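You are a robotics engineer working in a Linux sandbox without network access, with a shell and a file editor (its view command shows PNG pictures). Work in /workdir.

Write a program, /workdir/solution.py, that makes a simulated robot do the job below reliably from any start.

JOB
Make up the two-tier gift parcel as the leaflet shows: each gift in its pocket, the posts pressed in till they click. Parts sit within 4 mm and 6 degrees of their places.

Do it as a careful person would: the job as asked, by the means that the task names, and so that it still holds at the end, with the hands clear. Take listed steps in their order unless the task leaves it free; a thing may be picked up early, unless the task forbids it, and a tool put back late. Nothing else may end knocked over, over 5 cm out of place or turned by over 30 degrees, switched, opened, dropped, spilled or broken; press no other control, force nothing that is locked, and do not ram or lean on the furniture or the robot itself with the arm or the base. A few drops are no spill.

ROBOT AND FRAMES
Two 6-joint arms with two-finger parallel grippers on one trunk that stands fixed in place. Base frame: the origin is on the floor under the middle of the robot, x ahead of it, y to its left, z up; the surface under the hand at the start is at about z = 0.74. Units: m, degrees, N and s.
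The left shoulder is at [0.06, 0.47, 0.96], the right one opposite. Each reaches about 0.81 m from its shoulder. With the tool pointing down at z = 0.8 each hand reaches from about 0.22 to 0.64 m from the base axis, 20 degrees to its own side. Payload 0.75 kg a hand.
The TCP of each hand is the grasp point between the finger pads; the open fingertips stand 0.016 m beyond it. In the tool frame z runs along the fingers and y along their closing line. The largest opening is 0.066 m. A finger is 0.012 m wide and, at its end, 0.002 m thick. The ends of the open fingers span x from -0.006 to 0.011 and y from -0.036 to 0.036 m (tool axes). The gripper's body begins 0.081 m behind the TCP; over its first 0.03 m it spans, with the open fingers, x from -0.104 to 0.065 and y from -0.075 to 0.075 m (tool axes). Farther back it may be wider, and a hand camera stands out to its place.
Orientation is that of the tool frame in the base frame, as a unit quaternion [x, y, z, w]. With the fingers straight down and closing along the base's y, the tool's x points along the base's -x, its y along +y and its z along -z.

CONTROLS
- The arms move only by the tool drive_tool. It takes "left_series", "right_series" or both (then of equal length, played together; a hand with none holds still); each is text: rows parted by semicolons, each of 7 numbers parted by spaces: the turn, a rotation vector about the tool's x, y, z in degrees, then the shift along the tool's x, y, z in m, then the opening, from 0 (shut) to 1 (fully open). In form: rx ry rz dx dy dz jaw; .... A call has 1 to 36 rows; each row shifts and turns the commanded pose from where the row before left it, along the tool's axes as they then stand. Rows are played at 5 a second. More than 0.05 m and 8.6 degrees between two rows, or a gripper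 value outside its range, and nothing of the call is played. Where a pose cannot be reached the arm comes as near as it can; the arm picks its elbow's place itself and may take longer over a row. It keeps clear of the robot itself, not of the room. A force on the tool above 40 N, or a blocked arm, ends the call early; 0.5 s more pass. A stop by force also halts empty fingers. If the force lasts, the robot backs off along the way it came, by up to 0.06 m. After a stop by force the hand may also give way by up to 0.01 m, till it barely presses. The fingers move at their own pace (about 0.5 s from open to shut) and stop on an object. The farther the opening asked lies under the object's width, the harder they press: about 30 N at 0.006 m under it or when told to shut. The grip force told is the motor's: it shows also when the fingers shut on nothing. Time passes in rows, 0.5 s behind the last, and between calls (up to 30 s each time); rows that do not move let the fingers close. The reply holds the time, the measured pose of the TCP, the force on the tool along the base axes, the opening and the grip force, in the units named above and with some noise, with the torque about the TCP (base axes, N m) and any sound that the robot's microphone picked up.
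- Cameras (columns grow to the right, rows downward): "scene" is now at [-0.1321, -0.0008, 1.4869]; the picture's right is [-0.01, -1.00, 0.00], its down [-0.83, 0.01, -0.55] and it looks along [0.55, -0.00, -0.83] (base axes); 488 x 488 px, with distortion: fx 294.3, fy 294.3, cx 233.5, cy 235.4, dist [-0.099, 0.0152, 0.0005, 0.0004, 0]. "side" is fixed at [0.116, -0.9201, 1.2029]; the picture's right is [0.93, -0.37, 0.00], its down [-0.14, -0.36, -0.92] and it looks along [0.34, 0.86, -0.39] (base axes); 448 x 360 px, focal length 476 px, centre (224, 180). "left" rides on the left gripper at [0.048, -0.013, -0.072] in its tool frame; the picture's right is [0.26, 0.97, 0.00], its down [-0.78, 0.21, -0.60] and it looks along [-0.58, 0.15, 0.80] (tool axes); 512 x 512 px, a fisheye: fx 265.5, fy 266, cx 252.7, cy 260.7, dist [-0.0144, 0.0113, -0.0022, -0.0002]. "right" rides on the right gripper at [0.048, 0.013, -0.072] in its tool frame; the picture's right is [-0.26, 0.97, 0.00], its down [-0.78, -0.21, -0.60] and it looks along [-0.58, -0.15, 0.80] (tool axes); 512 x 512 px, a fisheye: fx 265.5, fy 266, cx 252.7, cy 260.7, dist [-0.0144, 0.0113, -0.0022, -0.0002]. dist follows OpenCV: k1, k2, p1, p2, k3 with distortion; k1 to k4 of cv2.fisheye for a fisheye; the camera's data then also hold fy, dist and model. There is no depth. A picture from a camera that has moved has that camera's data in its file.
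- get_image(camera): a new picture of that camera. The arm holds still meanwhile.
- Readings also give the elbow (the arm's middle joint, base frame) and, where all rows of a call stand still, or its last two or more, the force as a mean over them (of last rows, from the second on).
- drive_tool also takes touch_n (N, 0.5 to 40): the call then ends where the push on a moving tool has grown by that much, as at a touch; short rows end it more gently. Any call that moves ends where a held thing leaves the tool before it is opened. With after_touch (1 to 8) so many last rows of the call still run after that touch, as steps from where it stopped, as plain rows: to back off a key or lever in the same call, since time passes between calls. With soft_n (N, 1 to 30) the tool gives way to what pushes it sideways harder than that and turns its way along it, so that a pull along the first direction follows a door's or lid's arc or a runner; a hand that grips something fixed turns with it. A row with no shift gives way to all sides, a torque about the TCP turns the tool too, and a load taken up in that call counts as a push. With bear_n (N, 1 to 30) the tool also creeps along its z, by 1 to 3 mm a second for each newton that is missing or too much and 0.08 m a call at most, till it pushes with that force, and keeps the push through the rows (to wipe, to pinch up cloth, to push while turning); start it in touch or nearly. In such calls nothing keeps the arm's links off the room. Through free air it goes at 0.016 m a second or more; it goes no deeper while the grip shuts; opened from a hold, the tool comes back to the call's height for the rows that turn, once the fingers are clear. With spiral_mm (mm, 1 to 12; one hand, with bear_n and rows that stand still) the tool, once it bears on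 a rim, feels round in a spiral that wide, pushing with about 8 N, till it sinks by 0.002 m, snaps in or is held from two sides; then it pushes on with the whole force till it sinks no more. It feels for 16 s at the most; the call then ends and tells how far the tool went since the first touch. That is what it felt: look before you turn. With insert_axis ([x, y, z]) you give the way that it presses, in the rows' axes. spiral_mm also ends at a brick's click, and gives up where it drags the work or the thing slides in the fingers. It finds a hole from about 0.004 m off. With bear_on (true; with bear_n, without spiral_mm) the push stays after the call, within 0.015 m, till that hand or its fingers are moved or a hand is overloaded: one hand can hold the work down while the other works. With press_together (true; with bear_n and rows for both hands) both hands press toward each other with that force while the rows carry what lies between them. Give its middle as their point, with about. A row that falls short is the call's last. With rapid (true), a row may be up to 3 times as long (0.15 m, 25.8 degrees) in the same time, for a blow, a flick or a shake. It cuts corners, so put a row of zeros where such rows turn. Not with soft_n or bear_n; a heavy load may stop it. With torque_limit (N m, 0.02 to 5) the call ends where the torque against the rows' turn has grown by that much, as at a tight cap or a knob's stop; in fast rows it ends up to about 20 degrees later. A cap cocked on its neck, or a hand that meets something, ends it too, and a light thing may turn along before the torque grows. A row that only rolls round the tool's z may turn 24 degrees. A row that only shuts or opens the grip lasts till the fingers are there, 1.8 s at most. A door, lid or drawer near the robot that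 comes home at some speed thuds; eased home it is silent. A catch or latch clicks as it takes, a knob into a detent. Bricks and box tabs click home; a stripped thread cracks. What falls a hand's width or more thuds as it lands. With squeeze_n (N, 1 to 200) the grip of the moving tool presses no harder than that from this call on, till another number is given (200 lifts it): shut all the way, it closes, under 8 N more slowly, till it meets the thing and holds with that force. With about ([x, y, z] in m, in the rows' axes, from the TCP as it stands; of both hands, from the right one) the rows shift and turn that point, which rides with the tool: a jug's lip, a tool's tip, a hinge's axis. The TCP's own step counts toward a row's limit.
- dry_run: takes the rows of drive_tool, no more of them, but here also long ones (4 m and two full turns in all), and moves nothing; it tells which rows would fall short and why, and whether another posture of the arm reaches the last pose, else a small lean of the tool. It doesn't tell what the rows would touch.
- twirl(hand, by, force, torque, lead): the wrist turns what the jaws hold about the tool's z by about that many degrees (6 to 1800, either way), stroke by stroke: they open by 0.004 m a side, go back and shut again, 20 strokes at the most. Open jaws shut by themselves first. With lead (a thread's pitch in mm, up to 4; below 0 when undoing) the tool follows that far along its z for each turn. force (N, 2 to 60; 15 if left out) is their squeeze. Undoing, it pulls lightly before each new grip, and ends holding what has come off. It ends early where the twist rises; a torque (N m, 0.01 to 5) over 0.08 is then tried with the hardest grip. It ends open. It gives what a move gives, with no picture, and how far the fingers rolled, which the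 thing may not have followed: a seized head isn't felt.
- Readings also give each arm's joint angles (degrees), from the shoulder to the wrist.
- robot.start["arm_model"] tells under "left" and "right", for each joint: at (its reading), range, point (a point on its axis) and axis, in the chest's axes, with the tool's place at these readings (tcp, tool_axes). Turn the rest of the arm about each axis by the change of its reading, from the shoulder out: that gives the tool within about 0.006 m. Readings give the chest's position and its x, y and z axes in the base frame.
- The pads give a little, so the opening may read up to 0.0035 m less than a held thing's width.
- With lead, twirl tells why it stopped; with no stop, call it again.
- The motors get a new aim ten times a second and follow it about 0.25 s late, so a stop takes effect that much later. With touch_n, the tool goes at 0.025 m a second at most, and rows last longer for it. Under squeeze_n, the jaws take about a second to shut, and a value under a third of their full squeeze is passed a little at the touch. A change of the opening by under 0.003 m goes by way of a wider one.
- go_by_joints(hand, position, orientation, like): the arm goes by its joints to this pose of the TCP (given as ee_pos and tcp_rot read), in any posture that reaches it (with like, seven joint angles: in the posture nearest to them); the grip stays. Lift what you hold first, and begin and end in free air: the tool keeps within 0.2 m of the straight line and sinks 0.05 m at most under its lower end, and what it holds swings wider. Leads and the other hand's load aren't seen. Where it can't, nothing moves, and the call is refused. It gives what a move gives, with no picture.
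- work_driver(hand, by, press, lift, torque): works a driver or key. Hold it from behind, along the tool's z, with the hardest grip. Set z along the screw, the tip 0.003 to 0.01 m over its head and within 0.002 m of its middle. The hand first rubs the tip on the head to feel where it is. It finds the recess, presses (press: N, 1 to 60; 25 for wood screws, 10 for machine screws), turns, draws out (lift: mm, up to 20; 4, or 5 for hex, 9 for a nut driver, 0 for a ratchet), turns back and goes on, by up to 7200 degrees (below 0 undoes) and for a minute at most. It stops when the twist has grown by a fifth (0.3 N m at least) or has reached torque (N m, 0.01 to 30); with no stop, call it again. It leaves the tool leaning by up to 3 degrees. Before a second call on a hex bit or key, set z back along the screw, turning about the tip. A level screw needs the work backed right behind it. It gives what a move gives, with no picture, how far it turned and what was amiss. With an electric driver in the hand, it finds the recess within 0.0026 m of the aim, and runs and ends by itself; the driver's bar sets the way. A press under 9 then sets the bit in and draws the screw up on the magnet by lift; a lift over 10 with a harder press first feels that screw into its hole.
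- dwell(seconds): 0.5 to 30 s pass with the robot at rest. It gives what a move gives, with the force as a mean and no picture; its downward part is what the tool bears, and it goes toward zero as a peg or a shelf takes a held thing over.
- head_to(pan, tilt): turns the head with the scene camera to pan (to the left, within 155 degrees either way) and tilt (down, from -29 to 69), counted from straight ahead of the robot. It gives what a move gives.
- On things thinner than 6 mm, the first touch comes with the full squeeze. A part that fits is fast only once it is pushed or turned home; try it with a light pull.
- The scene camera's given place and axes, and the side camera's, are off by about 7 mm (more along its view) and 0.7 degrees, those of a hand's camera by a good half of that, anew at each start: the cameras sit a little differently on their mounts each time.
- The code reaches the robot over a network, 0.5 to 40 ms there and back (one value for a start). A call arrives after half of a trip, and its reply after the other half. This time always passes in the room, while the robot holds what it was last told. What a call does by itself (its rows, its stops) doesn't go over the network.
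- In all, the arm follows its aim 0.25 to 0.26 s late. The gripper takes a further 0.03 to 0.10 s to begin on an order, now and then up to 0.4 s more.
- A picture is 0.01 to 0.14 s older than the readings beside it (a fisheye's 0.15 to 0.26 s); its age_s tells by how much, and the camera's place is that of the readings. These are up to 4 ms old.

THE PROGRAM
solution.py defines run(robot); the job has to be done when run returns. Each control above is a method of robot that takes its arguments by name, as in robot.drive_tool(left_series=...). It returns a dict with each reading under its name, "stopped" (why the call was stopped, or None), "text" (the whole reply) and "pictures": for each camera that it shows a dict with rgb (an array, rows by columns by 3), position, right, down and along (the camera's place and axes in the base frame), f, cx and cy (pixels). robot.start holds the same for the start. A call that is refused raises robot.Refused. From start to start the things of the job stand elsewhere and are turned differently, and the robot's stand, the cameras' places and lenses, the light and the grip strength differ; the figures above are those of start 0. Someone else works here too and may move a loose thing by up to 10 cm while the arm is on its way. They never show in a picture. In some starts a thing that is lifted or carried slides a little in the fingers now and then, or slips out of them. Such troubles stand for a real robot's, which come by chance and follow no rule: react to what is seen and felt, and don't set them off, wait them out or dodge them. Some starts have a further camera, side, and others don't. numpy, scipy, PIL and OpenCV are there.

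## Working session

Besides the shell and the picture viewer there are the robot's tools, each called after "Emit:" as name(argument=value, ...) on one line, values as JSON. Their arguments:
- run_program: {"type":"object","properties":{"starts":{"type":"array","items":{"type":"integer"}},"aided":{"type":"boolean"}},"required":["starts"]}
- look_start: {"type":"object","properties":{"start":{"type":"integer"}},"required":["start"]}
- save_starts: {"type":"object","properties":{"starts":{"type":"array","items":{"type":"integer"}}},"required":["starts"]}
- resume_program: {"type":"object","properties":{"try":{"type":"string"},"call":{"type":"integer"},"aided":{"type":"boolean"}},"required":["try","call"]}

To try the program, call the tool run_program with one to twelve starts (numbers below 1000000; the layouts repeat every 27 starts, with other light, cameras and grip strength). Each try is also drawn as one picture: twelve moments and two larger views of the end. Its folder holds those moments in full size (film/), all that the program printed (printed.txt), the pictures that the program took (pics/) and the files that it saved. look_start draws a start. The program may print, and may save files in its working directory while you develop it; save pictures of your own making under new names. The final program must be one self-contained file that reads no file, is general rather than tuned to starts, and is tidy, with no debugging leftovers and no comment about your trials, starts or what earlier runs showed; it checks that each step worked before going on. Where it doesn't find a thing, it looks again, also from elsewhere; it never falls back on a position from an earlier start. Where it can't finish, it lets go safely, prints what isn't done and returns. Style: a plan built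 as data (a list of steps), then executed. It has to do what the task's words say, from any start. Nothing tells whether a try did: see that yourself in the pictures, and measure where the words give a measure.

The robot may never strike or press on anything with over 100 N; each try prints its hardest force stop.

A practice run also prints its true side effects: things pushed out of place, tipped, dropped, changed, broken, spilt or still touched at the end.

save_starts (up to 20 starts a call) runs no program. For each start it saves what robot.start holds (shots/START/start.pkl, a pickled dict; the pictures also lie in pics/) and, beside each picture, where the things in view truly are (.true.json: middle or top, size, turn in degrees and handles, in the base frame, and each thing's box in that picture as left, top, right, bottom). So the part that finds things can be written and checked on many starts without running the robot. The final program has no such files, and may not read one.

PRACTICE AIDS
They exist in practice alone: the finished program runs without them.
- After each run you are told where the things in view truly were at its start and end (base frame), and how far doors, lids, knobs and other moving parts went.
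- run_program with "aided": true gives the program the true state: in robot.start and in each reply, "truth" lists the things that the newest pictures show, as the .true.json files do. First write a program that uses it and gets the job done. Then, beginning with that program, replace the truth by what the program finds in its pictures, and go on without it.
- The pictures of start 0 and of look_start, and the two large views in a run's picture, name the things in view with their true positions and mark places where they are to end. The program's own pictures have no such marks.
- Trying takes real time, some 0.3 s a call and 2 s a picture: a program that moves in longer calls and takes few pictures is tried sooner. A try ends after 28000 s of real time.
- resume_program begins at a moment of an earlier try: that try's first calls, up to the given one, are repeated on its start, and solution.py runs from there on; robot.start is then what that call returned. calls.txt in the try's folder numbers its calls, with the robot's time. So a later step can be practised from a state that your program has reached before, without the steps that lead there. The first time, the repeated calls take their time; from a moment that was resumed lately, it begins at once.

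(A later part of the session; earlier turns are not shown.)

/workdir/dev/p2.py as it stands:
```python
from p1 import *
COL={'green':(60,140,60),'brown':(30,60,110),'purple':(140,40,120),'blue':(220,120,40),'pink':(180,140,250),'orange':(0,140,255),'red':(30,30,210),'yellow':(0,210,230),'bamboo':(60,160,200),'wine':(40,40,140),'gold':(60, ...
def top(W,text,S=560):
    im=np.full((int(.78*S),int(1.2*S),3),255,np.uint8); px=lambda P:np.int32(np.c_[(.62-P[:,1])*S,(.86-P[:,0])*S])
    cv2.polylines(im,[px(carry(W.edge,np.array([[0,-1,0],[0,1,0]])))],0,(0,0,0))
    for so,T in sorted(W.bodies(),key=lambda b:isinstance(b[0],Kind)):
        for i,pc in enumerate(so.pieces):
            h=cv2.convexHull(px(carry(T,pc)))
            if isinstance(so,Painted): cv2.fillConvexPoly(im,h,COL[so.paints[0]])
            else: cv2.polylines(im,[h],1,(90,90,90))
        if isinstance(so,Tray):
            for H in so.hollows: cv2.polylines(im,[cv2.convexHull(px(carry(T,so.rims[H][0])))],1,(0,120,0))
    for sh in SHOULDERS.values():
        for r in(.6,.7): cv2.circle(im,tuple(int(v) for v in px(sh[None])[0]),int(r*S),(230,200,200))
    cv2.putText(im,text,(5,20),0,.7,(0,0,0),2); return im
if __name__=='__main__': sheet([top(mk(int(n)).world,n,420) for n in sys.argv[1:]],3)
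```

```bash
cd /workdir/dev; cat src/a_head.py src/d_arm.py; cat dbg.py
```

```text
"""Makes up the two-tier gift parcel of the leaflet.

Lengths are in metres and angles in degrees; a pose is a 4 x 4 matrix in the base frame.
"""
import contextlib
import copy
import functools
import itertools
from collections import Counter
from dataclasses import dataclass, replace

import cv2
import numpy as np
from scipy.optimize import least_squares
from scipy.spatial import ConvexHull, cKDTree
from scipy.spatial.transform import Rotation

cv2.setNumThreads(1)

MM = 0.001
TABLE = 0.74


class Trouble(Exception):
    """A step did not work."""


class Shifted(Trouble):
    """A part is a little away from where a move was planned for."""



# ---------------------------------------------------------------- arms

UPPER_ARM = np.array([0.06, 0.0, 0.3])
FOREARM = 0.3
HAND = 0.2
FULL_REACH = 0.6
OPENING = 0.066
JOINT_RANGES = np.array([[-95, -60, 0, -130, 13, -163], [95, 69.5, 150, 130, 118, 163]])
# By how much the command must lead each joint to keep it turning down (first row) or up, and
# what each metre of the arm's extension and each newton of load add to that.
LEADS = np.array([[-0.12, -0.7, -0.9, -0.22, -0.38, -0.3], [0.12, 0.35, 0.1, 0.22, 0.35, 0.3]])
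LEADS_BY_EXTENSION = np.array([[0, -3.6, 0, 0, 0, 0], [0, -1.15, 0, 0, 0, 0]])
LEADS_BY_LOAD = np.array([[0, -0.26, -0.07, 0, 0, 0], [0, -0.08, -0.05, 0, 0, 0]])
SHOULDERS = {"left": np.array([0.06, 0.47, 0.96]), "right": np.array([0.06, -0.47, 0.96])}
PARKED = {"left": np.array([5.0, -20, 105, 0, 90, 0]), "right": np.array([-5.0, -20, 105, 0, 90, 0])}
HOME = 6 * MM     # a part that stops less than this above its goal has found its way in
TOUCH = 5.0     # newtons: a push that the joints' friction cannot feign


def chain(joints):
    """The tool's pose as seen from the shoulder."""
    q = np.moveaxis(joints, -1, 0)
    return (turn("z", q[0]) @ turn("y", q[1]) @ shift(*UPPER_ARM) @ turn("y", q[2]) @ shift(z=FOREARM)
            @ turn("z", q[3]) @ turn("y", q[4]) @ turn("z", q[5]) @ shift(z=HAND))


def unchain(pose):
    wrist, upper = pose[..., :3, 3] - HAND * pose[..., :3, 2], norm(UPPER_ARM)
    crook = np.arctan2(UPPER_ARM[0], UPPER_ARM[2])
    bend = np.arccos(np.clip((norm(wrist) ** 2 - upper ** 2 - FOREARM ** 2) / (2 * upper * FOREARM), -1, 1))
    rise = np.arctan2(norm(wrist[..., :2]), wrist[..., 2])
    rise = rise - np.arctan2(FOREARM * np.sin(bend), upper + FOREARM * np.cos(bend))
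    q1, q2, q3 = heading(wrist), np.degrees(rise - crook), np.degrees(bend + crook)
    hand = turn("y", -q2 - q3) @ turn("z", -q1) @ pose
    roll = np.degrees(np.arctan2(hand[..., 2, 1], -hand[..., 2, 0]))
    return np.stack([q1, q2, q3, heading(hand[..., :3, 2]), lean(hand), roll], axis=-1)


def camera_pose(picture):
    pose = shift(*picture["position"])
    pose[:3, :3] = Rotation.from_matrix(np.c_[picture["right"], picture["down"], picture["along"]]).as_matrix()
    return pose


class Link:
    """The robot, with its newest readings."""

    def __init__(self, robot):
        self.robot, self.reply, self.clicks = robot, robot.start, 0

    def call(self, control, **arguments):
        try:
            self.reply = getattr(self.robot, control)(**arguments)
        except self.robot.Refused as refusal:
            raise Trouble(f"{control} was refused: {refusal}") from refusal
        self.clicks += any(line.startswith("heard") and ("snap" in line or "click" in line)
                           for line in self.reply["text"].splitlines())

    def picture(self, camera):
        return self.robot.get_image(camera=camera)["pictures"][camera]


class Arm:
    """One arm: its calibration, and motion that allows for joint friction.

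    Joint angles are those that the motors read; poses are true ones unless called told or aim.
    """

    def __init__(self, link, side):
        self.link, self.side, self.shoulder = link, side, SHOULDERS[side]
        self.base = self.told_base = shift(*self.shoulder)
        self.mount = self.told_mount = inverse(self.told_pose) @ camera_pose(self.reply["pictures"][side])
        self.flange = np.eye(4)
        self.balance = 1.0              # gains that undo the camera's colour cast
        self.offsets = np.zeros(6)      # true joint angles less the read ones
        self.aim = self.told_pose       # the commanded pose
        self.aim_known = False
        self.jaw = 1.0
        self.load = None                # the part in the hand
        self.held_width = 0.0
        self.learnt_leads = LEADS.copy()

    def forward(self, joints):
        return self.base @ chain(joints + self.offsets) @ self.flange

    def solve(self, pose):
        return unchain(inverse(self.base) @ pose @ inverse(self.flange)) - self.offsets

    def told_joints(self, pose):
        return unchain(inverse(self.told_base) @ pose)

    def wrist(self, pose):
        """From the shoulder to the wrist."""
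        return carry(pose @ inverse(self.flange), [0, 0, -HAND]) - self.base[:3, 3]

    def reaches(self, pose):
        """Whether the pose lies within reach and well away from joint ends and a straight wrist."""
        joints, wrist = self.solve(pose), self.wrist(pose)
        return ((norm(wrist) < FULL_REACH) & (norm(wrist[..., :2]) > 0.17)
                & (joints == np.clip(joints, *JOINT_RANGES)).all(-1))

    def nearest(self, pose):
        """Joint angles for a pose. A lack of reach is made up by tilting the hand, then by drawing it in."""
        wrist = self.wrist(pose)
        pivot = shift(*(pose[..., :3, 3] - [0, 0, 0.04]).T) @ turn("z", heading(wrist))
        pose = pivot @ turn("y", -np.clip(np.degrees((norm(wrist) - FULL_REACH) / HAND), 0, 4)) @ inverse(pivot) @ pose
        wrist, lowest_elbow = self.wrist(pose), carry(turn("y", JOINT_RANGES[1, 1] + self.offsets[1]), UPPER_ARM)
        drop = np.clip(lowest_elbow[2] - wrist[..., 2], 0, FOREARM)
        span = np.minimum(np.sqrt(FULL_REACH ** 2 - wrist[..., 2] ** 2), lowest_elbow[0] + np.sqrt(FOREARM ** 2 - drop ** 2))
        excess = np.maximum(norm(wrist[..., :2]) - span, 0)
        return np.clip(self.solve(shift(*(-unit(wrist[..., :2]).T * excess)) @ pose), *JOINT_RANGES)

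    def strain(self, poses):
        """How awkward the poses are for the arm."""
        q = self.solve(poses).T
        return (0.7 * ((180 - lean(poses)) / 50) ** 2 + np.maximum(norm(self.wrist(poses)) - 0.585, 0) / 0.012
                + 0.3 * (q[3] / 90) ** 2 + 0.3 * (q[5] / 160) ** 4
                + np.maximum(22 - q[4], 0) / 12 + np.maximum(q[4] - 112, 0) / 10 + np.maximum(q[1] - 64, 0) / 6)

    def skin(self, joints, opening):
        """Points on the hand, the forearm and the load."""
        poses = self.forward(joints)
        load = [carry(self.load.local, self.load.kind.shell)] if self.load else []
        forearm = self.base @ chain(joints * [1, 1, 1, 0, 0, 0]) @ shift(z=-HAND)
        return np.concatenate([carry(poses, np.vstack([BODY_SKIN, finger_skin(opening), *load])),
                               carry(forearm, block((-45, 45), (-35, 0, 35), range(-300, 1, 30)))], axis=-2)

    def bodies(self):
        return [(HAND_BODY, self.pose), *fingers_at(self.pose, self.width)]

    @property
    def reply(self):
        return self.link.reply

    @property
    def told_pose(self):
        pose = shift(*self.reply[self.side + "_ee_pos"])
        pose[:3, :3] = Rotation.from_quat(self.reply[self.side + "_tcp_rot"]).as_matrix()
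        return pose

    @property
    def joints(self):
        return self.told_joints(self.told_pose)

    @property
    def pose(self):
        return self.forward(self.joints)

    @property
    def lead(self):
        return self.told_joints(self.aim) - self.joints

    @property
    def width(self):
        return self.reply[self.side + "_grip_width"]

    @property
    def holds(self):
        return self.width > 0.5 * self.held_width

    @property
    def push(self):
        return self.reply[self.side + "_force"][2]

    def play(self, commands, rests=0, **options):
        """Plays commanded joint angles as rows."""
        rows, poses, aim = [], [], self.aim
        for goal in self.told_base @ chain(np.reshape(commands, (-1, 6))):
            step = untwist(inverse(aim) @ goal)
            count = int(max(norm(step[:3]) / 0.048, np.degrees(norm(step[3:])) / 8.3)) + 1
            for left in range(count, 0, -1):
                step = untwist(inverse(aim) @ goal) / left
                row = np.r_[np.degrees(step[3:]).round(1), step[:3].round(4)]
                aim = aim @ twist(np.r_[row[3:], np.radians(row[:3])])
                rows.append(row)
                poses.append(aim)
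        rows += [np.zeros(6)] * rests
        poses += [aim] * rests
        for start in range(0, len(rows), 36):
            series = ";".join(" ".join(f"{value:.4f}" for value in (*row, self.jaw)) for row in rows[start:start + 36])
            self.link.call("drive_tool", **{self.side + "_series": series}, **options)
            self.aim = poses[start:start + 36][-1]
            if options or self.reply["stopped"] or "out of reach" in self.reply["text"]:
                self.aim, self.aim_known = self.told_pose, False
                if not options:
                    raise Trouble(self.reply["stopped"] or f"the {self.side} arm fell short")
            if self.load and not self.holds:
                raise Trouble(f"the {self.load.kind.name} has slipped out of the fingers")

    def leads(self, joints):
        """The leads at which the joints turn down, and up."""
        weight = self.load.kind.weight if self.load else 0.0
        return self.learnt_leads + LEADS_BY_EXTENSION * norm(chain(joints)[:2, 3]) + LEADS_BY_LOAD * weight

    def follow(self, path, rests=0, learn=False, trim=0.0):
        """Moves through joint angles, the command leading each joint by its friction; tells by how much they fall short."""
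        lead, last, way, commands = np.clip(self.lead, *self.leads(self.joints) + trim), self.joints, np.zeros(6), []
        for joints in path:
            moves = abs(joints - last) > 0.04
            way = np.where(moves, np.sign(joints - last), way)
            last = np.where(moves, joints, last)
            lead = np.select([way < 0, way > 0], self.leads(joints) + trim, lead)
            commands.append(joints + lead)
        self.play(commands, rests)
        if learn:
            ran = (path[-1] - path[len(path) // 2]) * way > 0.4
            self.learnt_leads += 0.15 * np.clip(self.lead - lead, -0.6, 0.6) * ran * [way < 0, way > 0]
        return path[-1] - self.joints

    def slide(self, *goals, step=10 * MM, swivel=4.0, **options):
        """Moves the tool along straight lines, by at most a step and a swivel in each row."""
        poses = [self.pose]
        for goal in goals:
            count = max(norm(goal[:3, 3] - poses[-1][:3, 3]) / step, angle_between(goal, poses[-1]) / swivel)
            poses += list(between(poses[-1], goal, int(count) + 1))
        return self.follow(self.nearest(np.array(poses[1:])), **options)

    def poise(self, goal, depth):
        """Brings the load to just above the rim behind which its goal lies, the shoulder going down."""
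        entry = self.nearest(shift(z=depth) @ goal @ inverse(self.load.local))
        entry[1] -= np.degrees(12 * MM / norm((goal[:3, 3] - self.shoulder)[:2]))
        self.follow(np.r_[np.linspace(self.joints, entry - [0, 0.3, 0, 0, 0, 0], 5)[1:], [entry]], rests=1)

    def land(self, goal, depth, push=TOUCH, wedge=0.0):
        """Lowers the load to its goal, which lies a depth below a rim, till it meets the push.

        The shoulder lowers it, while the other joints trim the point at which it will meet the rim.
        Where it bears on the rim, it is eased off and set a little aside. Tells how far above the goal it has stopped.
        """
        corners = carry(goal, self.load.kind.corners) - goal[:3, 3]
        home = shift(z=corners[:, 2].min()) @ goal
        foot = self.load.local @ inverse(goal) @ home
        half_length = norm(corners[:, :2]).max() if self.load.kind.turns else 0.0
        weights = np.array([1, 1, 0, 0.01, 0.01, half_length]) / (0.1 * MM)
        reluctance, patience = np.diag([3.0, 1.0, 6.0, 2.5, 1.0, 1.0]), 8
        nudges = np.r_[np.zeros((1, 6)), np.c_[ring(0.8 * MM, 5), ring(0.007, 5)[:, [2, 2, 1]]][[0, 2, 4, 1, 3]]]
        for _ in range(90):
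            feet = self.forward(self.joints + np.r_[np.zeros((1, 6)), 0.1 * np.eye(6)]) @ foot
            errors = np.c_[feet[:, :3, 3] - home[:3, 3], untwist(feet @ inverse(home))[:, 3:]]
            error, slopes = errors[0], (errors[1:] - errors[0]).T / 0.1
            height, arc = error[2] - depth, slopes[:, 1] / slopes[2, 1]
            astray = error - arc * max(height, 0) - nudges[0]
            trace('   land h%.1f'%(height*1e3),astray[:2]*1e3,np.degrees(astray[3:]),'F',self.reply[self.side+'_force'],self.lead[1:3])  #D
            if error[2] < -8 * MM:
                break
            if self.push > push - self.load.kind.weight:
                if not depth or error[2] < HOME or len(nudges) == 1:
                    break
                trace('  peck h%.1f'%(height*1e3),error[:2]*1e3,'%.1f'%np.degrees(error[5]))  #D
                self.follow(self.joints + np.outer([2, 3, 3, 2], [0, MM / slopes[2, 1], 0, 0, 0, 0]))
                nudges, patience = nudges[1:], 6
                continue
            wait = depth > 0 and 0 < height < 4 * MM and norm(astray * weights) > 5.5 and patience > 0
            patience -= wait
            step = 0.0 if wait else 2 * MM if height > -3 * MM else 3 * MM
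            weighted = (slopes - np.outer(arc, slopes[2])).T * weights
            wanted = -0.6 * astray if height > -3 * MM else arc * step - 0.15 * astray
            if wedge and height < -3 * MM:
                wanted[5] = np.radians(wedge) * (error[5] < np.radians(4 * wedge))
            change = np.linalg.solve(weighted @ weighted.T + reluctance ** 2, weighted @ (wanted * weights))
            change[1] = max(-(step + slopes[2] @ change) / slopes[2, 1], 0)
            self.play(self.told_joints(self.aim) + change)
        return error[2]

    def anchor(self):
        """Gives the arm an absolute command, so that its aim is known exactly. Needs free air."""
        if not self.aim_known:
            aim = self.told_pose
            self.link.call("go_by_joints", hand=self.side, position=self.reply[self.side + "_ee_pos"],
                           orientation=self.reply[self.side + "_tcp_rot"])
            self.aim, self.aim_known = aim, True

    def set_jaw(self, width, rests=2):
        self.jaw = float(np.clip(width / OPENING, 0, 1))
        self.play([], rests)


SHOTS=[0]; CALLS=[0]; PACKER=[None]
def shot(view,text,*items):
    SHOTS[0]+=1; os.makedirs('shots',exist_ok=True); W=PACKER[0].world
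    save_state((view,text,items,W.screens()),'shots/%03d.pkl'%SHOTS[0]); print('     shot',SHOTS[0])
def keep(name,obj): save_state(obj,'%s_%d.pkl'%(name,CALLS[0]))
def checkpoint(p,tag):
    os.makedirs('cp',exist_ok=True); save_state(p,'cp/%d.pkl'%CALLS[0]); open('cp/index','a').write('%d %r %r\n'%(CALLS[0],p.link.reply['t'],tuple(p.link.reply['left_ee_pos'])))
    print('== CP',CALLS[0],tag,'t',p.link.reply['t'],'cpu %.0f'%time.process_time(),time.strftime('%T'))
class Counting:
    def __init__(s,r): s.r=r; s.start=r.start; s.Refused=r.Refused
    def __getattr__(s,n):
        def f(**k):
            CALLS[0]+=1; o=getattr(s.r,n)(**k)
            for l in o['text'].splitlines():
                if l.startswith('heard'): print('     ',l)
            if n=='get_image': open('cp_t','a').write('%d %r\n'%(CALLS[0],o.get('t')))
            return o
        return f
def run(robot):
    import glob,traceback
    quiet(); robot=Counting(robot); plan=PLAN
    if robot.start['t']>0:
        st=os.getcwd().split('_start')[-1]; tr,n=RESUME[int(st)]; CALLS[0]=n
        p=load_state('/workdir/runs/%s_start%s/cp/%d.pkl'%(tr,st,n),Link(robot)); once=[1]; plan=[(PLAN[0][0],lambda p:once.pop() if once else p.survey()),*PLAN[1:]]
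    else: p=Packer(robot)
    PACKER[0]=p; q=Packer(type('R',(),dict(start=pickle.load(open('/workdir/shots/0/start.pkl','rb'))))); p.__dict__={**q.__dict__,**p.__dict__}; p.world.__dict__={**q.world.__dict__,**p.world.__dict__}
    for a,b in zip(p.arms,q.arms): a.__dict__={**b.__dict__,**a.__dict__}
    for a in p.arms: a.aim_known=False; robot.start['t']>0 and a.anchor()
    try: execute(p,plan[:STOP-len(PLAN) or None])
    except Exception: traceback.print_exc(file=sys.stdout)
    checkpoint(p,'end')
MISHAPS_PER_STEP=5
```

```bash
cd /workdir/dev; cat src/i_planning.py; cat q.py; cat pa.sh; cat p4.py
```

```text
# ---------------------------------------------------------------- planning

MOVE_COST, ASIDE_COST = 3.0, 4.5
CRAMP_COSTS = np.array([0, 1.8, 0.5, 0.1, 0])     # by the margins that a finger keeps; the hand's body needs one more
LIFT = 30 * MM


@dataclass
class Move:
    """One carry of a part."""
    cost: float
    part: Part
    arm: Arm
    grasp: Grasp
    way: list               # poses of the part; the last is its goal
    blockers: list          # gifts that must be set aside first
    swept: np.ndarray       # points that the move needs free


def hand_costs(terrain, tools, openings):
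    """How cramped the hand is at each pose, and what it would hit."""
    fingers = finger_skin(openings)
    points = carry(tools, np.concatenate([fingers, np.broadcast_to(BODY_SKIN, (len(tools), *BODY_SKIN.shape))], axis=1))
    is_body = np.int8(np.arange(points.shape[1]) >= fingers.shape[1])
    hits = terrain.hits(points, is_body)
    costs = CRAMP_COSTS[np.maximum(terrain.room(points) - is_body, 0)].max(1) + ASIDE_COST * hits.sum(1)
    return np.where(hits[:, -1], np.inf, costs), hits


def workable(arm, tools):
    """Whether the arm reaches the poses from above, and can lift from them."""
    chosen = (tools[..., 2, 2] < -0.35) & (norm(arm.wrist(tools)) < FULL_REACH)
    chosen[chosen] = arm.reaches(tools[chosen]) & arm.reaches(shift(z=0.6 * LIFT) @ tools[chosen])
    return chosen


def askew_grasps(arm, part):
    """Grasps that reach farther: with the very fingertips, and the hand turned toward the line from the shoulder."""
    bearing, grasps = heading(part.pose[:3, 3] - arm.shoulder), []
    for symmetry, grasp in itertools.product(part.kind.symmetries[::1 if part.kind.turns else 2], part.kind.grasps):
        tool = turn("z", -bearing) @ part.pose @ symmetry @ grasp.pose
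        for sway, back in grid((-14, 0, 14), (12, 18)) if tool[0, 2] > 0.55 and tool[2, 2] < -0.3 else ():
            wanted = (turn("z", sway) @ tool)[1, :3]
            skew = min(np.degrees(np.arccos(min(abs(wanted[1]), 1))), 22)
            swing = twist(np.r_[0, 0, 0, unit(np.cross([0, wanted[1], 0], wanted)) * np.radians(skew)])
            grasps.append(Grasp(symmetry @ grasp.pose @ shift(z=8 * MM) @ swing @ shift(z=-back * MM), grasp.width,
                                min(grasp.opening + 0.5 * skew * MM, OPENING), grasp.cost + (back + skew) / 8, skew))
    tools = part.pose @ np.reshape([grasp.pose for grasp in grasps], (-1, 4, 4))
    return list(itertools.compress(grasps, workable(arm, tools)))


def hold_costs(arms, kind, grasps, pose, terrain):
    """The cost of holding a part at a pose: by arm, symmetry and grasp."""
    tools = pose @ kind.symmetries[:, None] @ np.array([grasp.pose for grasp in grasps])
    openings = np.array([grasp.opening for grasp in grasps])
    costs = np.full((len(arms), *tools.shape[:2]), np.inf)
    for index, arm in enumerate(arms):
        chosen = workable(arm, tools)
        costs[index][chosen] = arm.strain(tools[chosen]) + hand_costs(terrain, tools[chosen], openings[chosen.nonzero()[1]])[0]
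    return costs


def free_spots(world, terrain, kind, keep_free):
    """Level, open places: some that suit each arm, and some that both arms reach."""
    places = np.c_[grid(*map(range, terrain.SHAPE)) * terrain.CELL + terrain.CORNER, np.zeros(terrain.SHAPE.prod())]
    places[:, 2] = terrain.under(places)
    heights = np.float32(places[:, 2]).reshape(terrain.SHAPE)
    empty = heights < TABLE + BOARD + 2 * MM
    empty[tuple(terrain.cells(keep_free).T)] = False
    even = cv2.morphologyEx(heights, cv2.MORPH_GRADIENT, np.ones((3, 3))) < 2 * MM
    room, flat = (cv2.distanceTransform(np.uint8(mask), cv2.DIST_L2, 3).ravel() * terrain.CELL for mask in (empty, empty & even))
    suits = (flat > kind.radius) & (world.inland(places) > 0.06) & (abs(places[:, 1]) < 0.52)
    places, room = places[suits], np.minimum(room[suits], 0.12)
    left, right = (norm((places - shoulder)[:, :2]) for shoulder in SHOULDERS.values())
    return [spot for reach, count in ((left, 4), (right, 1), (np.maximum(left, right), 5))
            for spot in peaks(room - np.maximum(0.5 * (reach - 0.48), 0) - np.maximum(0.35 - reach, 0), places, count, 0.06)]


def plan_move(world, arms, part, goal, by_stages, keep_free=np.zeros((0, 3)), whim=0.0):
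    """The first move of the cheapest way for a part to its goal, or with no goal to any free spot.

    By stages, the part may be set down on the way: to grasp it anew, stand it up or hand it over.
    """
    kind, terrain = part.kind, world.terrain([part])
    rests = [UPRIGHT] * (kind in GIFTS) + kind.rests[1:] * int(lean(part.pose) > 30)
    poses = [] if goal is None else [goal]
    for spot, rest in itertools.product(free_spots(world, terrain, kind, keep_free) if by_stages else [], rests):
        yaws = range(0, 360 // (kind.turns or 360), 15) if abs(rest[2, 2]) > 0.5 else range(0, 360, 30)
        poses += [shift(*spot) @ turn("z", yaw) @ kind.resting(rest, (0, 0, 0)) for yaw in yaws]
    far_arms = [arm for arm in arms if by_stages and norm(part.pose[:3, 3] - arm.shoulder) > 0.6]
    grasps = kind.grasps + [grasp for arm in far_arms for grasp in askew_grasps(arm, part)]
    holds = np.array([hold_costs(arms, kind, grasps, pose, terrain) for pose in [*poses, part.pose]])
    costs = holds.min(2)
    extras = MOVE_COST + np.array([grasp.cost for grasp in grasps]) + whim * np.random.rand(len(grasps))
    ends = np.full(len(costs), np.inf)
    if goal is None:
        ends[:-1] = np.minimum(costs[:-1, 0].min(1), ASIDE_COST)
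    else:
        ends[0], costs[0, :, len(kind.grasps):] = 0.0, np.inf
    to_go = ends
    for _ in range(4):
        onward = costs + to_go[:, None, None]
        totals = costs + extras + onward[:-1].min(0, initial=np.inf)
        to_go = np.minimum(ends, totals.min((1, 2)))
    if np.isinf(to_go[-1]):
        return None
    arm, index = np.unravel_index(totals[-1].argmin(), totals.shape[1:])
    stage, grasp = onward[:-1, arm, index].argmin(), grasps[index]
    taken, set_down = kind.symmetries[holds[[-1, stage], arm, :, index].argmin(1)]
    tools = np.array([part.pose @ taken, poses[stage] @ set_down]) @ grasp.pose
    hits = hand_costs(terrain, tools, np.full(2, grasp.opening))[1].any(0)
    return Move(to_go[-1], part, arms[arm], replace(grasp, pose=taken @ grasp.pose), [poses[stage] @ set_down @ inverse(taken)],
                list(itertools.compress(terrain.movable, hits)), np.vstack(carry(tools, np.r_[BODY_SKIN, finger_skin(OPENING)])))


def hemmed_in(world, arms, part):
    """Whether a part will be much harder to pick up once the parcel has grown."""
    parcel = [(seat.kind, world.tray(LARGE_TRAY).pose @ seat.in_parcel) for seat in LOWER_TIER + [UPPER_TIER] + SWEETS]
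    grasps = part.kind.grasps + askew_grasps(arms[0], part)
    now, later = (np.min(hold_costs(arms, part.kind, grasps, part.pose, world.terrain([part], more)) + [grasp.cost for grasp in grasps])
                  for more in ([], parcel))
    return later > now + 1.5


def row_costs(arm, sites, row, bodies):
    """For each site of the large tray, how awkward it is to fill seats in turn, among bodies at the first site."""
    kind, total = row[0].kind, 0.0
    grasps = [(symmetry @ grasp.pose, grasp.opening, grasp.cost) for symmetry in kind.symmetries for grasp in kind.grasps]
    poses, openings, extras = map(np.array, zip(*grasps))
    for seat in row:
        tools = seat.in_parcel @ poses
        chosen = (tools[:, 2, 2] < -0.55) & (extras < 1)
        costs = extras[chosen] + hand_costs(Terrain(bodies), sites[0] @ tools[chosen], openings[chosen])[0]
        tools, costs = tools[chosen][np.isfinite(costs)], costs[np.isfinite(costs)]
        least = [(costs + arm.strain(site @ tools))[workable(arm, site @ tools)].min(initial=6.0) for site in sites]
        total, bodies = total + np.square(least) / 1.5, [*bodies, (kind, sites[0] @ seat.in_parcel)]
    return total


def filling_costs(arms, sites):
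    """For each site of the large tray, how awkward it is for the arms to fill the parcel there."""
    bodies, total = [(LARGE_TRAY, sites[0])], 0.0
    for row in ROWS:
        total += np.minimum(*(row_costs(arms[row[0].kind not in GIFTS], sites, order, bodies) for order in (row, row[::-1])))
        bodies += [(seat.kind, sites[0] @ seat.in_parcel) for seat in row]
    return total


def plan_site(world, arms):
    """The move that takes the large tray to where the arms best reach its places; None if it can stay."""
    tray = world.tray(LARGE_TRAY)
    terrain, rim = world.terrain([tray]), LARGE_TRAY.points[LARGE_TRAY.points[:, 2] < MM - LARGE_TRAY.foot]
    gap, sites = (world.fixtures[GIFT_BOARD][:3, 3] + world.fixtures[PARTS_BOARD][:3, 3]) / 2, [tray.pose]
    for y, yaw in grid(np.arange(-0.08, 0.08, 0.01), range(0, 360, 15)):
        row = shift(gap[0] - world.inland(gap) + np.arange(0.1, 0.22, 0.005), gap[1] + y, tray.pose[2, 3]) @ turn("z", yaw)
        on_table = world.inland(carry(row, LARGE_TRAY.corners)).min(1) > 10 * MM
        sites += list(row[on_table & ~terrain.hits(carry(shift(z=12 * MM) @ row, rim), 2)[:, -1]][:1])
    sites = np.array(sites)
    costs = filling_costs(arms, sites) + angle_between(sites, tray.pose) / 90 + 2.0 * (np.arange(len(sites)) > 0)
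    plan_site.note = (sites, costs)  #D
    best = None
    for index in np.argsort(costs)[:150]:
        for x, y in itertools.product((0, 0.5, 1), (0, -0.02, 0.02)):
            if costs[index] >= (best.cost if best else costs[0]):
                return best
            via = (1 - x) * tray.pose[:3, 3] + x * sites[index][:3, 3] + [0, y, 0]
            way = [tray.pose, *(shift(*(via - pose[:3, 3])) @ pose for pose in (tray.pose, sites[index])), sites[index]]
            poses = shift(z=20 * MM) @ np.vstack([[tray.pose], *(between(a, b, 8) for a, b in zip(way, way[1:]))])
            swept = carry(poses, rim)
            hits = terrain.hits(swept, 2).any(0) | np.r_[terrain.hits(swept, 3).any(0)[:-1], False]
            cost = costs[index] + 1.2 * hits.sum() + 10 * abs(y)
            for arm in arms if not hits[-1] and cost < (best.cost if best else costs[0]) else ():
                for grasp in LARGE_TRAY.grasps:
                    tools = poses[::4] @ grasp.pose
                    total = cost + arm.strain(tools).max() if arm.reaches(tools).all() else np.inf
                    if total < (best.cost if best else costs[0]) and abs(np.diff(arm.solve(tools), axis=0)).max() < 120:
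                        best = Move(total, tray, arm, grasp, way[1:], list(itertools.compress(terrain.movable, hits)), np.vstack(swept))
    return best

# compact digest of runs
import sys,glob,re
for r in sys.argv[1:]:
  for d in sorted(glob.glob('/workdir/runs/%s*'%r)):
    L=open(d+'/out.txt').read().splitlines(); o=['##',d.split('/')[-1]]; pk=0; cp=''
    for i,l in enumerate(L):
        s=re.sub(r'\s+',' ',l).replace('[ ','[').strip(); w=s.split(); sh='#'+L[i+1].split()[1] if i+1<len(L) and L[i+1].startswith('     shot') else ''
        if not w: continue
        m=re.search(r' (-?\d\.\d\d) \[(.*?)\]',s); sure=float(m[1]) if m else 1; e=[abs(float(x)) for x in m[2].split()] if m else [0]
        if w[0]=='==': cp=w[2]; last=s
        elif w[0] in('FILL','ASIDE','SITE'): o.append('|%s%s%s:%s[%s]'%(cp,{'F':'','A':'-','S':'SITE'}[w[0][0]],w[1][:3],'L' if ' left ' in s else 'R',','.join(re.findall(r'tilt (\d+)',s))))
        elif w[0]=='peck': pk+=1
        elif w[0]=='LANDED': o.append('p'*pk+re.search(r'short (\S+)',s)[1]); pk=0
        elif w[0]=='heard:': o.append('*' if w[1]=='snap' else s)
        elif w[0]=='press': o.append('+')
        elif w[0] in('refit','sits','in'):
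            if ('loose' in s and max(e)>3) or (sure<.2 and 'tray 1' not in s): o.append('\n   <%s %s>'%(s.replace(' unsettled','').replace(' carton',''),sh))
        elif w[0]=='at':
            if max(abs(float(x)) for x in re.search(r'\[(.*?)\]',s)[1].split())>3.3 or float(w[-1])>6: o.append('<%s>'%s)
        elif w[0]=='find':
            if w[-1]=='+' and (sure<.4 or int(w[-2])>3): o.append('(%s %.2f l%s)'%(w[1],sure,w[-2]))
        elif w[0]=='calibrated': o.append(' '.join(w[1:4]))
        elif w[0] not in('land','shot','closed','lifted','carried','set'): o.append('\n  !! '+s[:170]+'\n')
    print(*o,last[3:])
cd /workdir/dev; (python3 p1.py 0 2 4 6 8 10 12 14 16 18 20 22 24 26 > ../tmp/p1a.txt 2>&1 &  python3 p1.py 1 3 5 7 9 11 13 15 17 19 21 23 25 > ../tmp/p1b.txt 2>&1; wait); cat ../tmp/p1a.txt ../tmp/p1b.txt | sort -n | sed 's/no way is found to bring the/NOWAY/g; s/ to its place//g'
# share of random gift poses that can be picked up at all
from p2 import *
p=mk(0); W=p.world; W.parts=[q for q in W.parts if q.kind not in GIFTS]; W.tray(LARGE_TRAY).pose=shift(.42,0,.761)@turn('z',180); t=W.terrain()
rng=np.random.default_rng(0); ims=[]
for k,rest in (BLUE,UPRIGHT),(BLUE,ON_FACE),(TEA,UPRIGHT),(TEA,ON_FACE),(JAM,UPRIGHT),(JAM,ON_FACE):
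    bad=[]; n=0
    while n<250:
        xy=rng.uniform([.28,-.02],[.76,.56]); P=shift(*xy,0)@turn('z',rng.uniform(0,360))@k.resting(rest,(0,0,0)); h=t.under(carry(P,k.shell))
        if np.ptp(h)>.002 or h.max()>.75 or norm(xy-SHOULDERS['left'][:2])>.75: continue
        n+=1; P[2,3]+=h.max()
        if np.isinf(hold_costs(p.arms,k,P,t).min()): bad.append(Part(k,P))
    V=copy.copy(W); V.parts=W.parts+bad; ims.append(top(V,'%d/250'%len(bad),380))
sheet(ims,3)
```

```bash
cd /workdir; grep -H "sits arch" runs/039*/out.txt runs/041*/out.txt | sed 's/runs\///; s/\/out.txt//; s/  */ /g' | head -50; grep -h "leaning" runs/041*/out.txt | head -30; cat dev/x6.py
```

```text
039_start109: sits arch 1 0.67 [ 6. 0.9 -0. -0.2 5. -0.1] loose
039_start109: sits arch 4 0.55 [ 6.9 1. 0.8 -0.2 4.1 -0. ] 
039_start110: sits arch 1 0.44 [-8.4 -1.1 14.5 -5.4 -5.4 0.3] loose
039_start110: sits arch 4 0.42 [-6.2 0.6 -0. 0.3 -2.5 -0.2] 
039_start110: sits arch 4 0.30 [-5. 0.6 -0.9 0.3 -1.3 -0.1] 
039_start111: sits arch 1 0.46 [-0.9 -0.6 -0.1 -0.5 0.3 -0.8] 
039_start111: sits arch 4 0.64 [ 1.5 -1.4 -1.4 -0. 0.2 -0.2] 
039_start112: sits arch 1 0.63 [-0.6 0.3 -0.2 -0.1 -0.2 -0. ] 
039_start112: sits arch 4 0.58 [ 0.9 -1.4 0.1 0.7 -0.2 -0. ] 
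039_start113: sits arch 1 0.60 [-8.6 -0.6 6.3 -3.2 -5.1 -0.1] loose
039_start113: sits arch 4 0.44 [-4.3 0.2 -1.3 0.1 -1.7 0.1] 
039_start113: sits arch 4 0.64 [-5.9 0.3 0.1 0.2 -4.1 0.1] 
039_start114: sits arch 1 0.56 [-0.6 0.4 -0.3 -0.6 0.1 -0.2] 
039_start114: sits arch 4 0.51 [ 1.3 0.1 -0.4 0.6 -0. -0.1] 
039_start117: sits arch 1 0.51 [-0.4 1. 0.1 -0.2 -0.2 -0.3] 
039_start117: sits arch 4 0.52 [ 0.6 -0. 1.1 0.1 -0. -0.1] 
041_start10: sits arch 1 0.72 [-2.6 0.1 -0.1 -0.6 -0. 1. ] 
041_start10: sits arch 1 0.68 [ 0.2 -0.4 0.5 0. 0.4 0.4] 
041_start10: sits arch 1 0.58 [ 1.5 0. 0.1 -0.4 -0.9 2.2] 
041_start10: sits arch 1 0.55 [ 0.7 0.3 0.9 0.4 -0. 0.7] 
041_start10: sits arch 1 0.68 [-0.1 0.4 0.2 -0.4 -0.3 1.3] 
041_start10: sits arch 1 0.60 [ 0.4 -0.4 0.7 0.3 -0.1 0.4] 
041_start10: sits arch 1 0.68 [ 1.1 0.4 0.1 -0.7 -0.2 2.6] 
041_start10: sits arch 1 0.64 [ 0.5 -0.6 0.8 0. 0.2 0.8] 
041_start10: sits arch 1 0.76 [-0.9 -0.7 -0.2 -0.5 0.1 1. ] 
041_start10: sits arch 1 0.61 [ 0.6 -0.1 0.7 0.2 0.3 0.4] 
041_start10: sits arch 1 0.66 [ 2.6 0.1 -0.1 -0.7 0.9 2.3] 
041_start10: sits arch 2 0.64 [ 2. 0.3 0.9 -0.1 0.4 0.7] 
041_start10: sits arch 1 0.54 [-5.2 -0.6 -0.1 0.1 -2.3 1.3] 
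041_start10: sits arch 1 0.63 [-7.7 -1.7 1.8 0.7 -4.4 -0.1] loose
041_start10: sits arch 1 0.67 [-0. 1.2 0.3 -0.2 -0.2 3. ] 
041_start10: sits arch 1 0.60 [0.6 0.4 0.4 0.1 0.2 0.2] 
041_start10: sits arch 1 0.72 [-1.6 -0.6 -0.2 -0.5 -0.1 0.9] 
041_start10: sits arch 1 0.62 [0.3 0.2 0.6 0. 0.3 0.3] 
041_start10: sits arch 1 0.67 [-0.1 0.6 0.2 -0.4 -0.4 2.6] 
041_start10: sits arch 2 0.55 [ 0.2 -0.4 0.3 -0.4 0.1 0.6] 
041_start111: sits arch 1 0.45 [ 0.7 0.9 0.4 0.2 -0.7 1.6] 
041_start111: sits arch 1 0.56 [ 0.7 -0.1 0.5 0.1 0.2 0.2] 
041_start111: sits arch 1 0.61 [-1.7 -0. 0.3 -0.1 -0.2 2.9] 
041_start111: sits arch 1 0.63 [-0.1 0.3 0.8 0.3 0.1 0.5] 
041_start111: sits arch 1 0.49 [-1.6 0.2 0.3 0.1 -0.1 1. ] 
041_start111: sits arch 2 0.60 [-0.2 -0.3 0.3 0.1 0.3 0.5] 
041_start111: sits arch 1 0.69 [-0.5 -0.6 0.4 -0.4 -0.4 2.2] 
041_start111: sits arch 1 0.58 [ 0.1 0.2 0.6 0.1 -0.1 0.1] 
041_start111: sits arch 1 0.69 [-1.3 -0.2 0. -0.1 -0.3 1. ] 
041_start111: sits arch 1 0.61 [ 0.3 0.6 0.5 0.3 0.1 -0.1] 
041_start111: sits arch 1 0.65 [-2.8 -0.5 0.2 -0.6 -0.2 2.8] 
041_start111: sits arch 2 0.62 [-0.3 -0.6 0.5 0. 0.6 0.9] 
041_start111: sits arch 1 0.73 [-0.5 -0.4 0.4 -0.3 -0.5 0.8] 
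041_start111: sits arch 2 0.62 [ 0.2 0.5 -0.4 -0.3 0.4 0.2] 
def exp(p):
    W=p.world; seat=HANDLE[0]; part=W.loose(ARCH)[0]; W.sits=lambda *a:True
    for i in range(10):
        seat.wedge=[.6,1.2][i%2]; p.whim=1.0; p.fill(seat); p.whim=0
        V=[p.look(p.arms[1])]; W.fit_in_seat(part,V); V=[v for s in(-45,45) for v in p.look_at(p.arms[1],part.host.pose[:3,3],s)]; W.refit(part.host,V); s,T=W.fit_in_seat(part,V)
        print('MEASURED',seat.wedge,'%.1f'%lean(T),[(t['tilt'],t['yaw']) for t in p.link.robot.get_image(camera='scene')['truth'] if part.kind.name in t['name'] or 'small rattan' in t['name']])
        part.local,part.host,part.seat=T,None,None
    del W.sits
PLAN[1:]=[('exp',exp)]; MISHAPS_PER_STEP=.1
```

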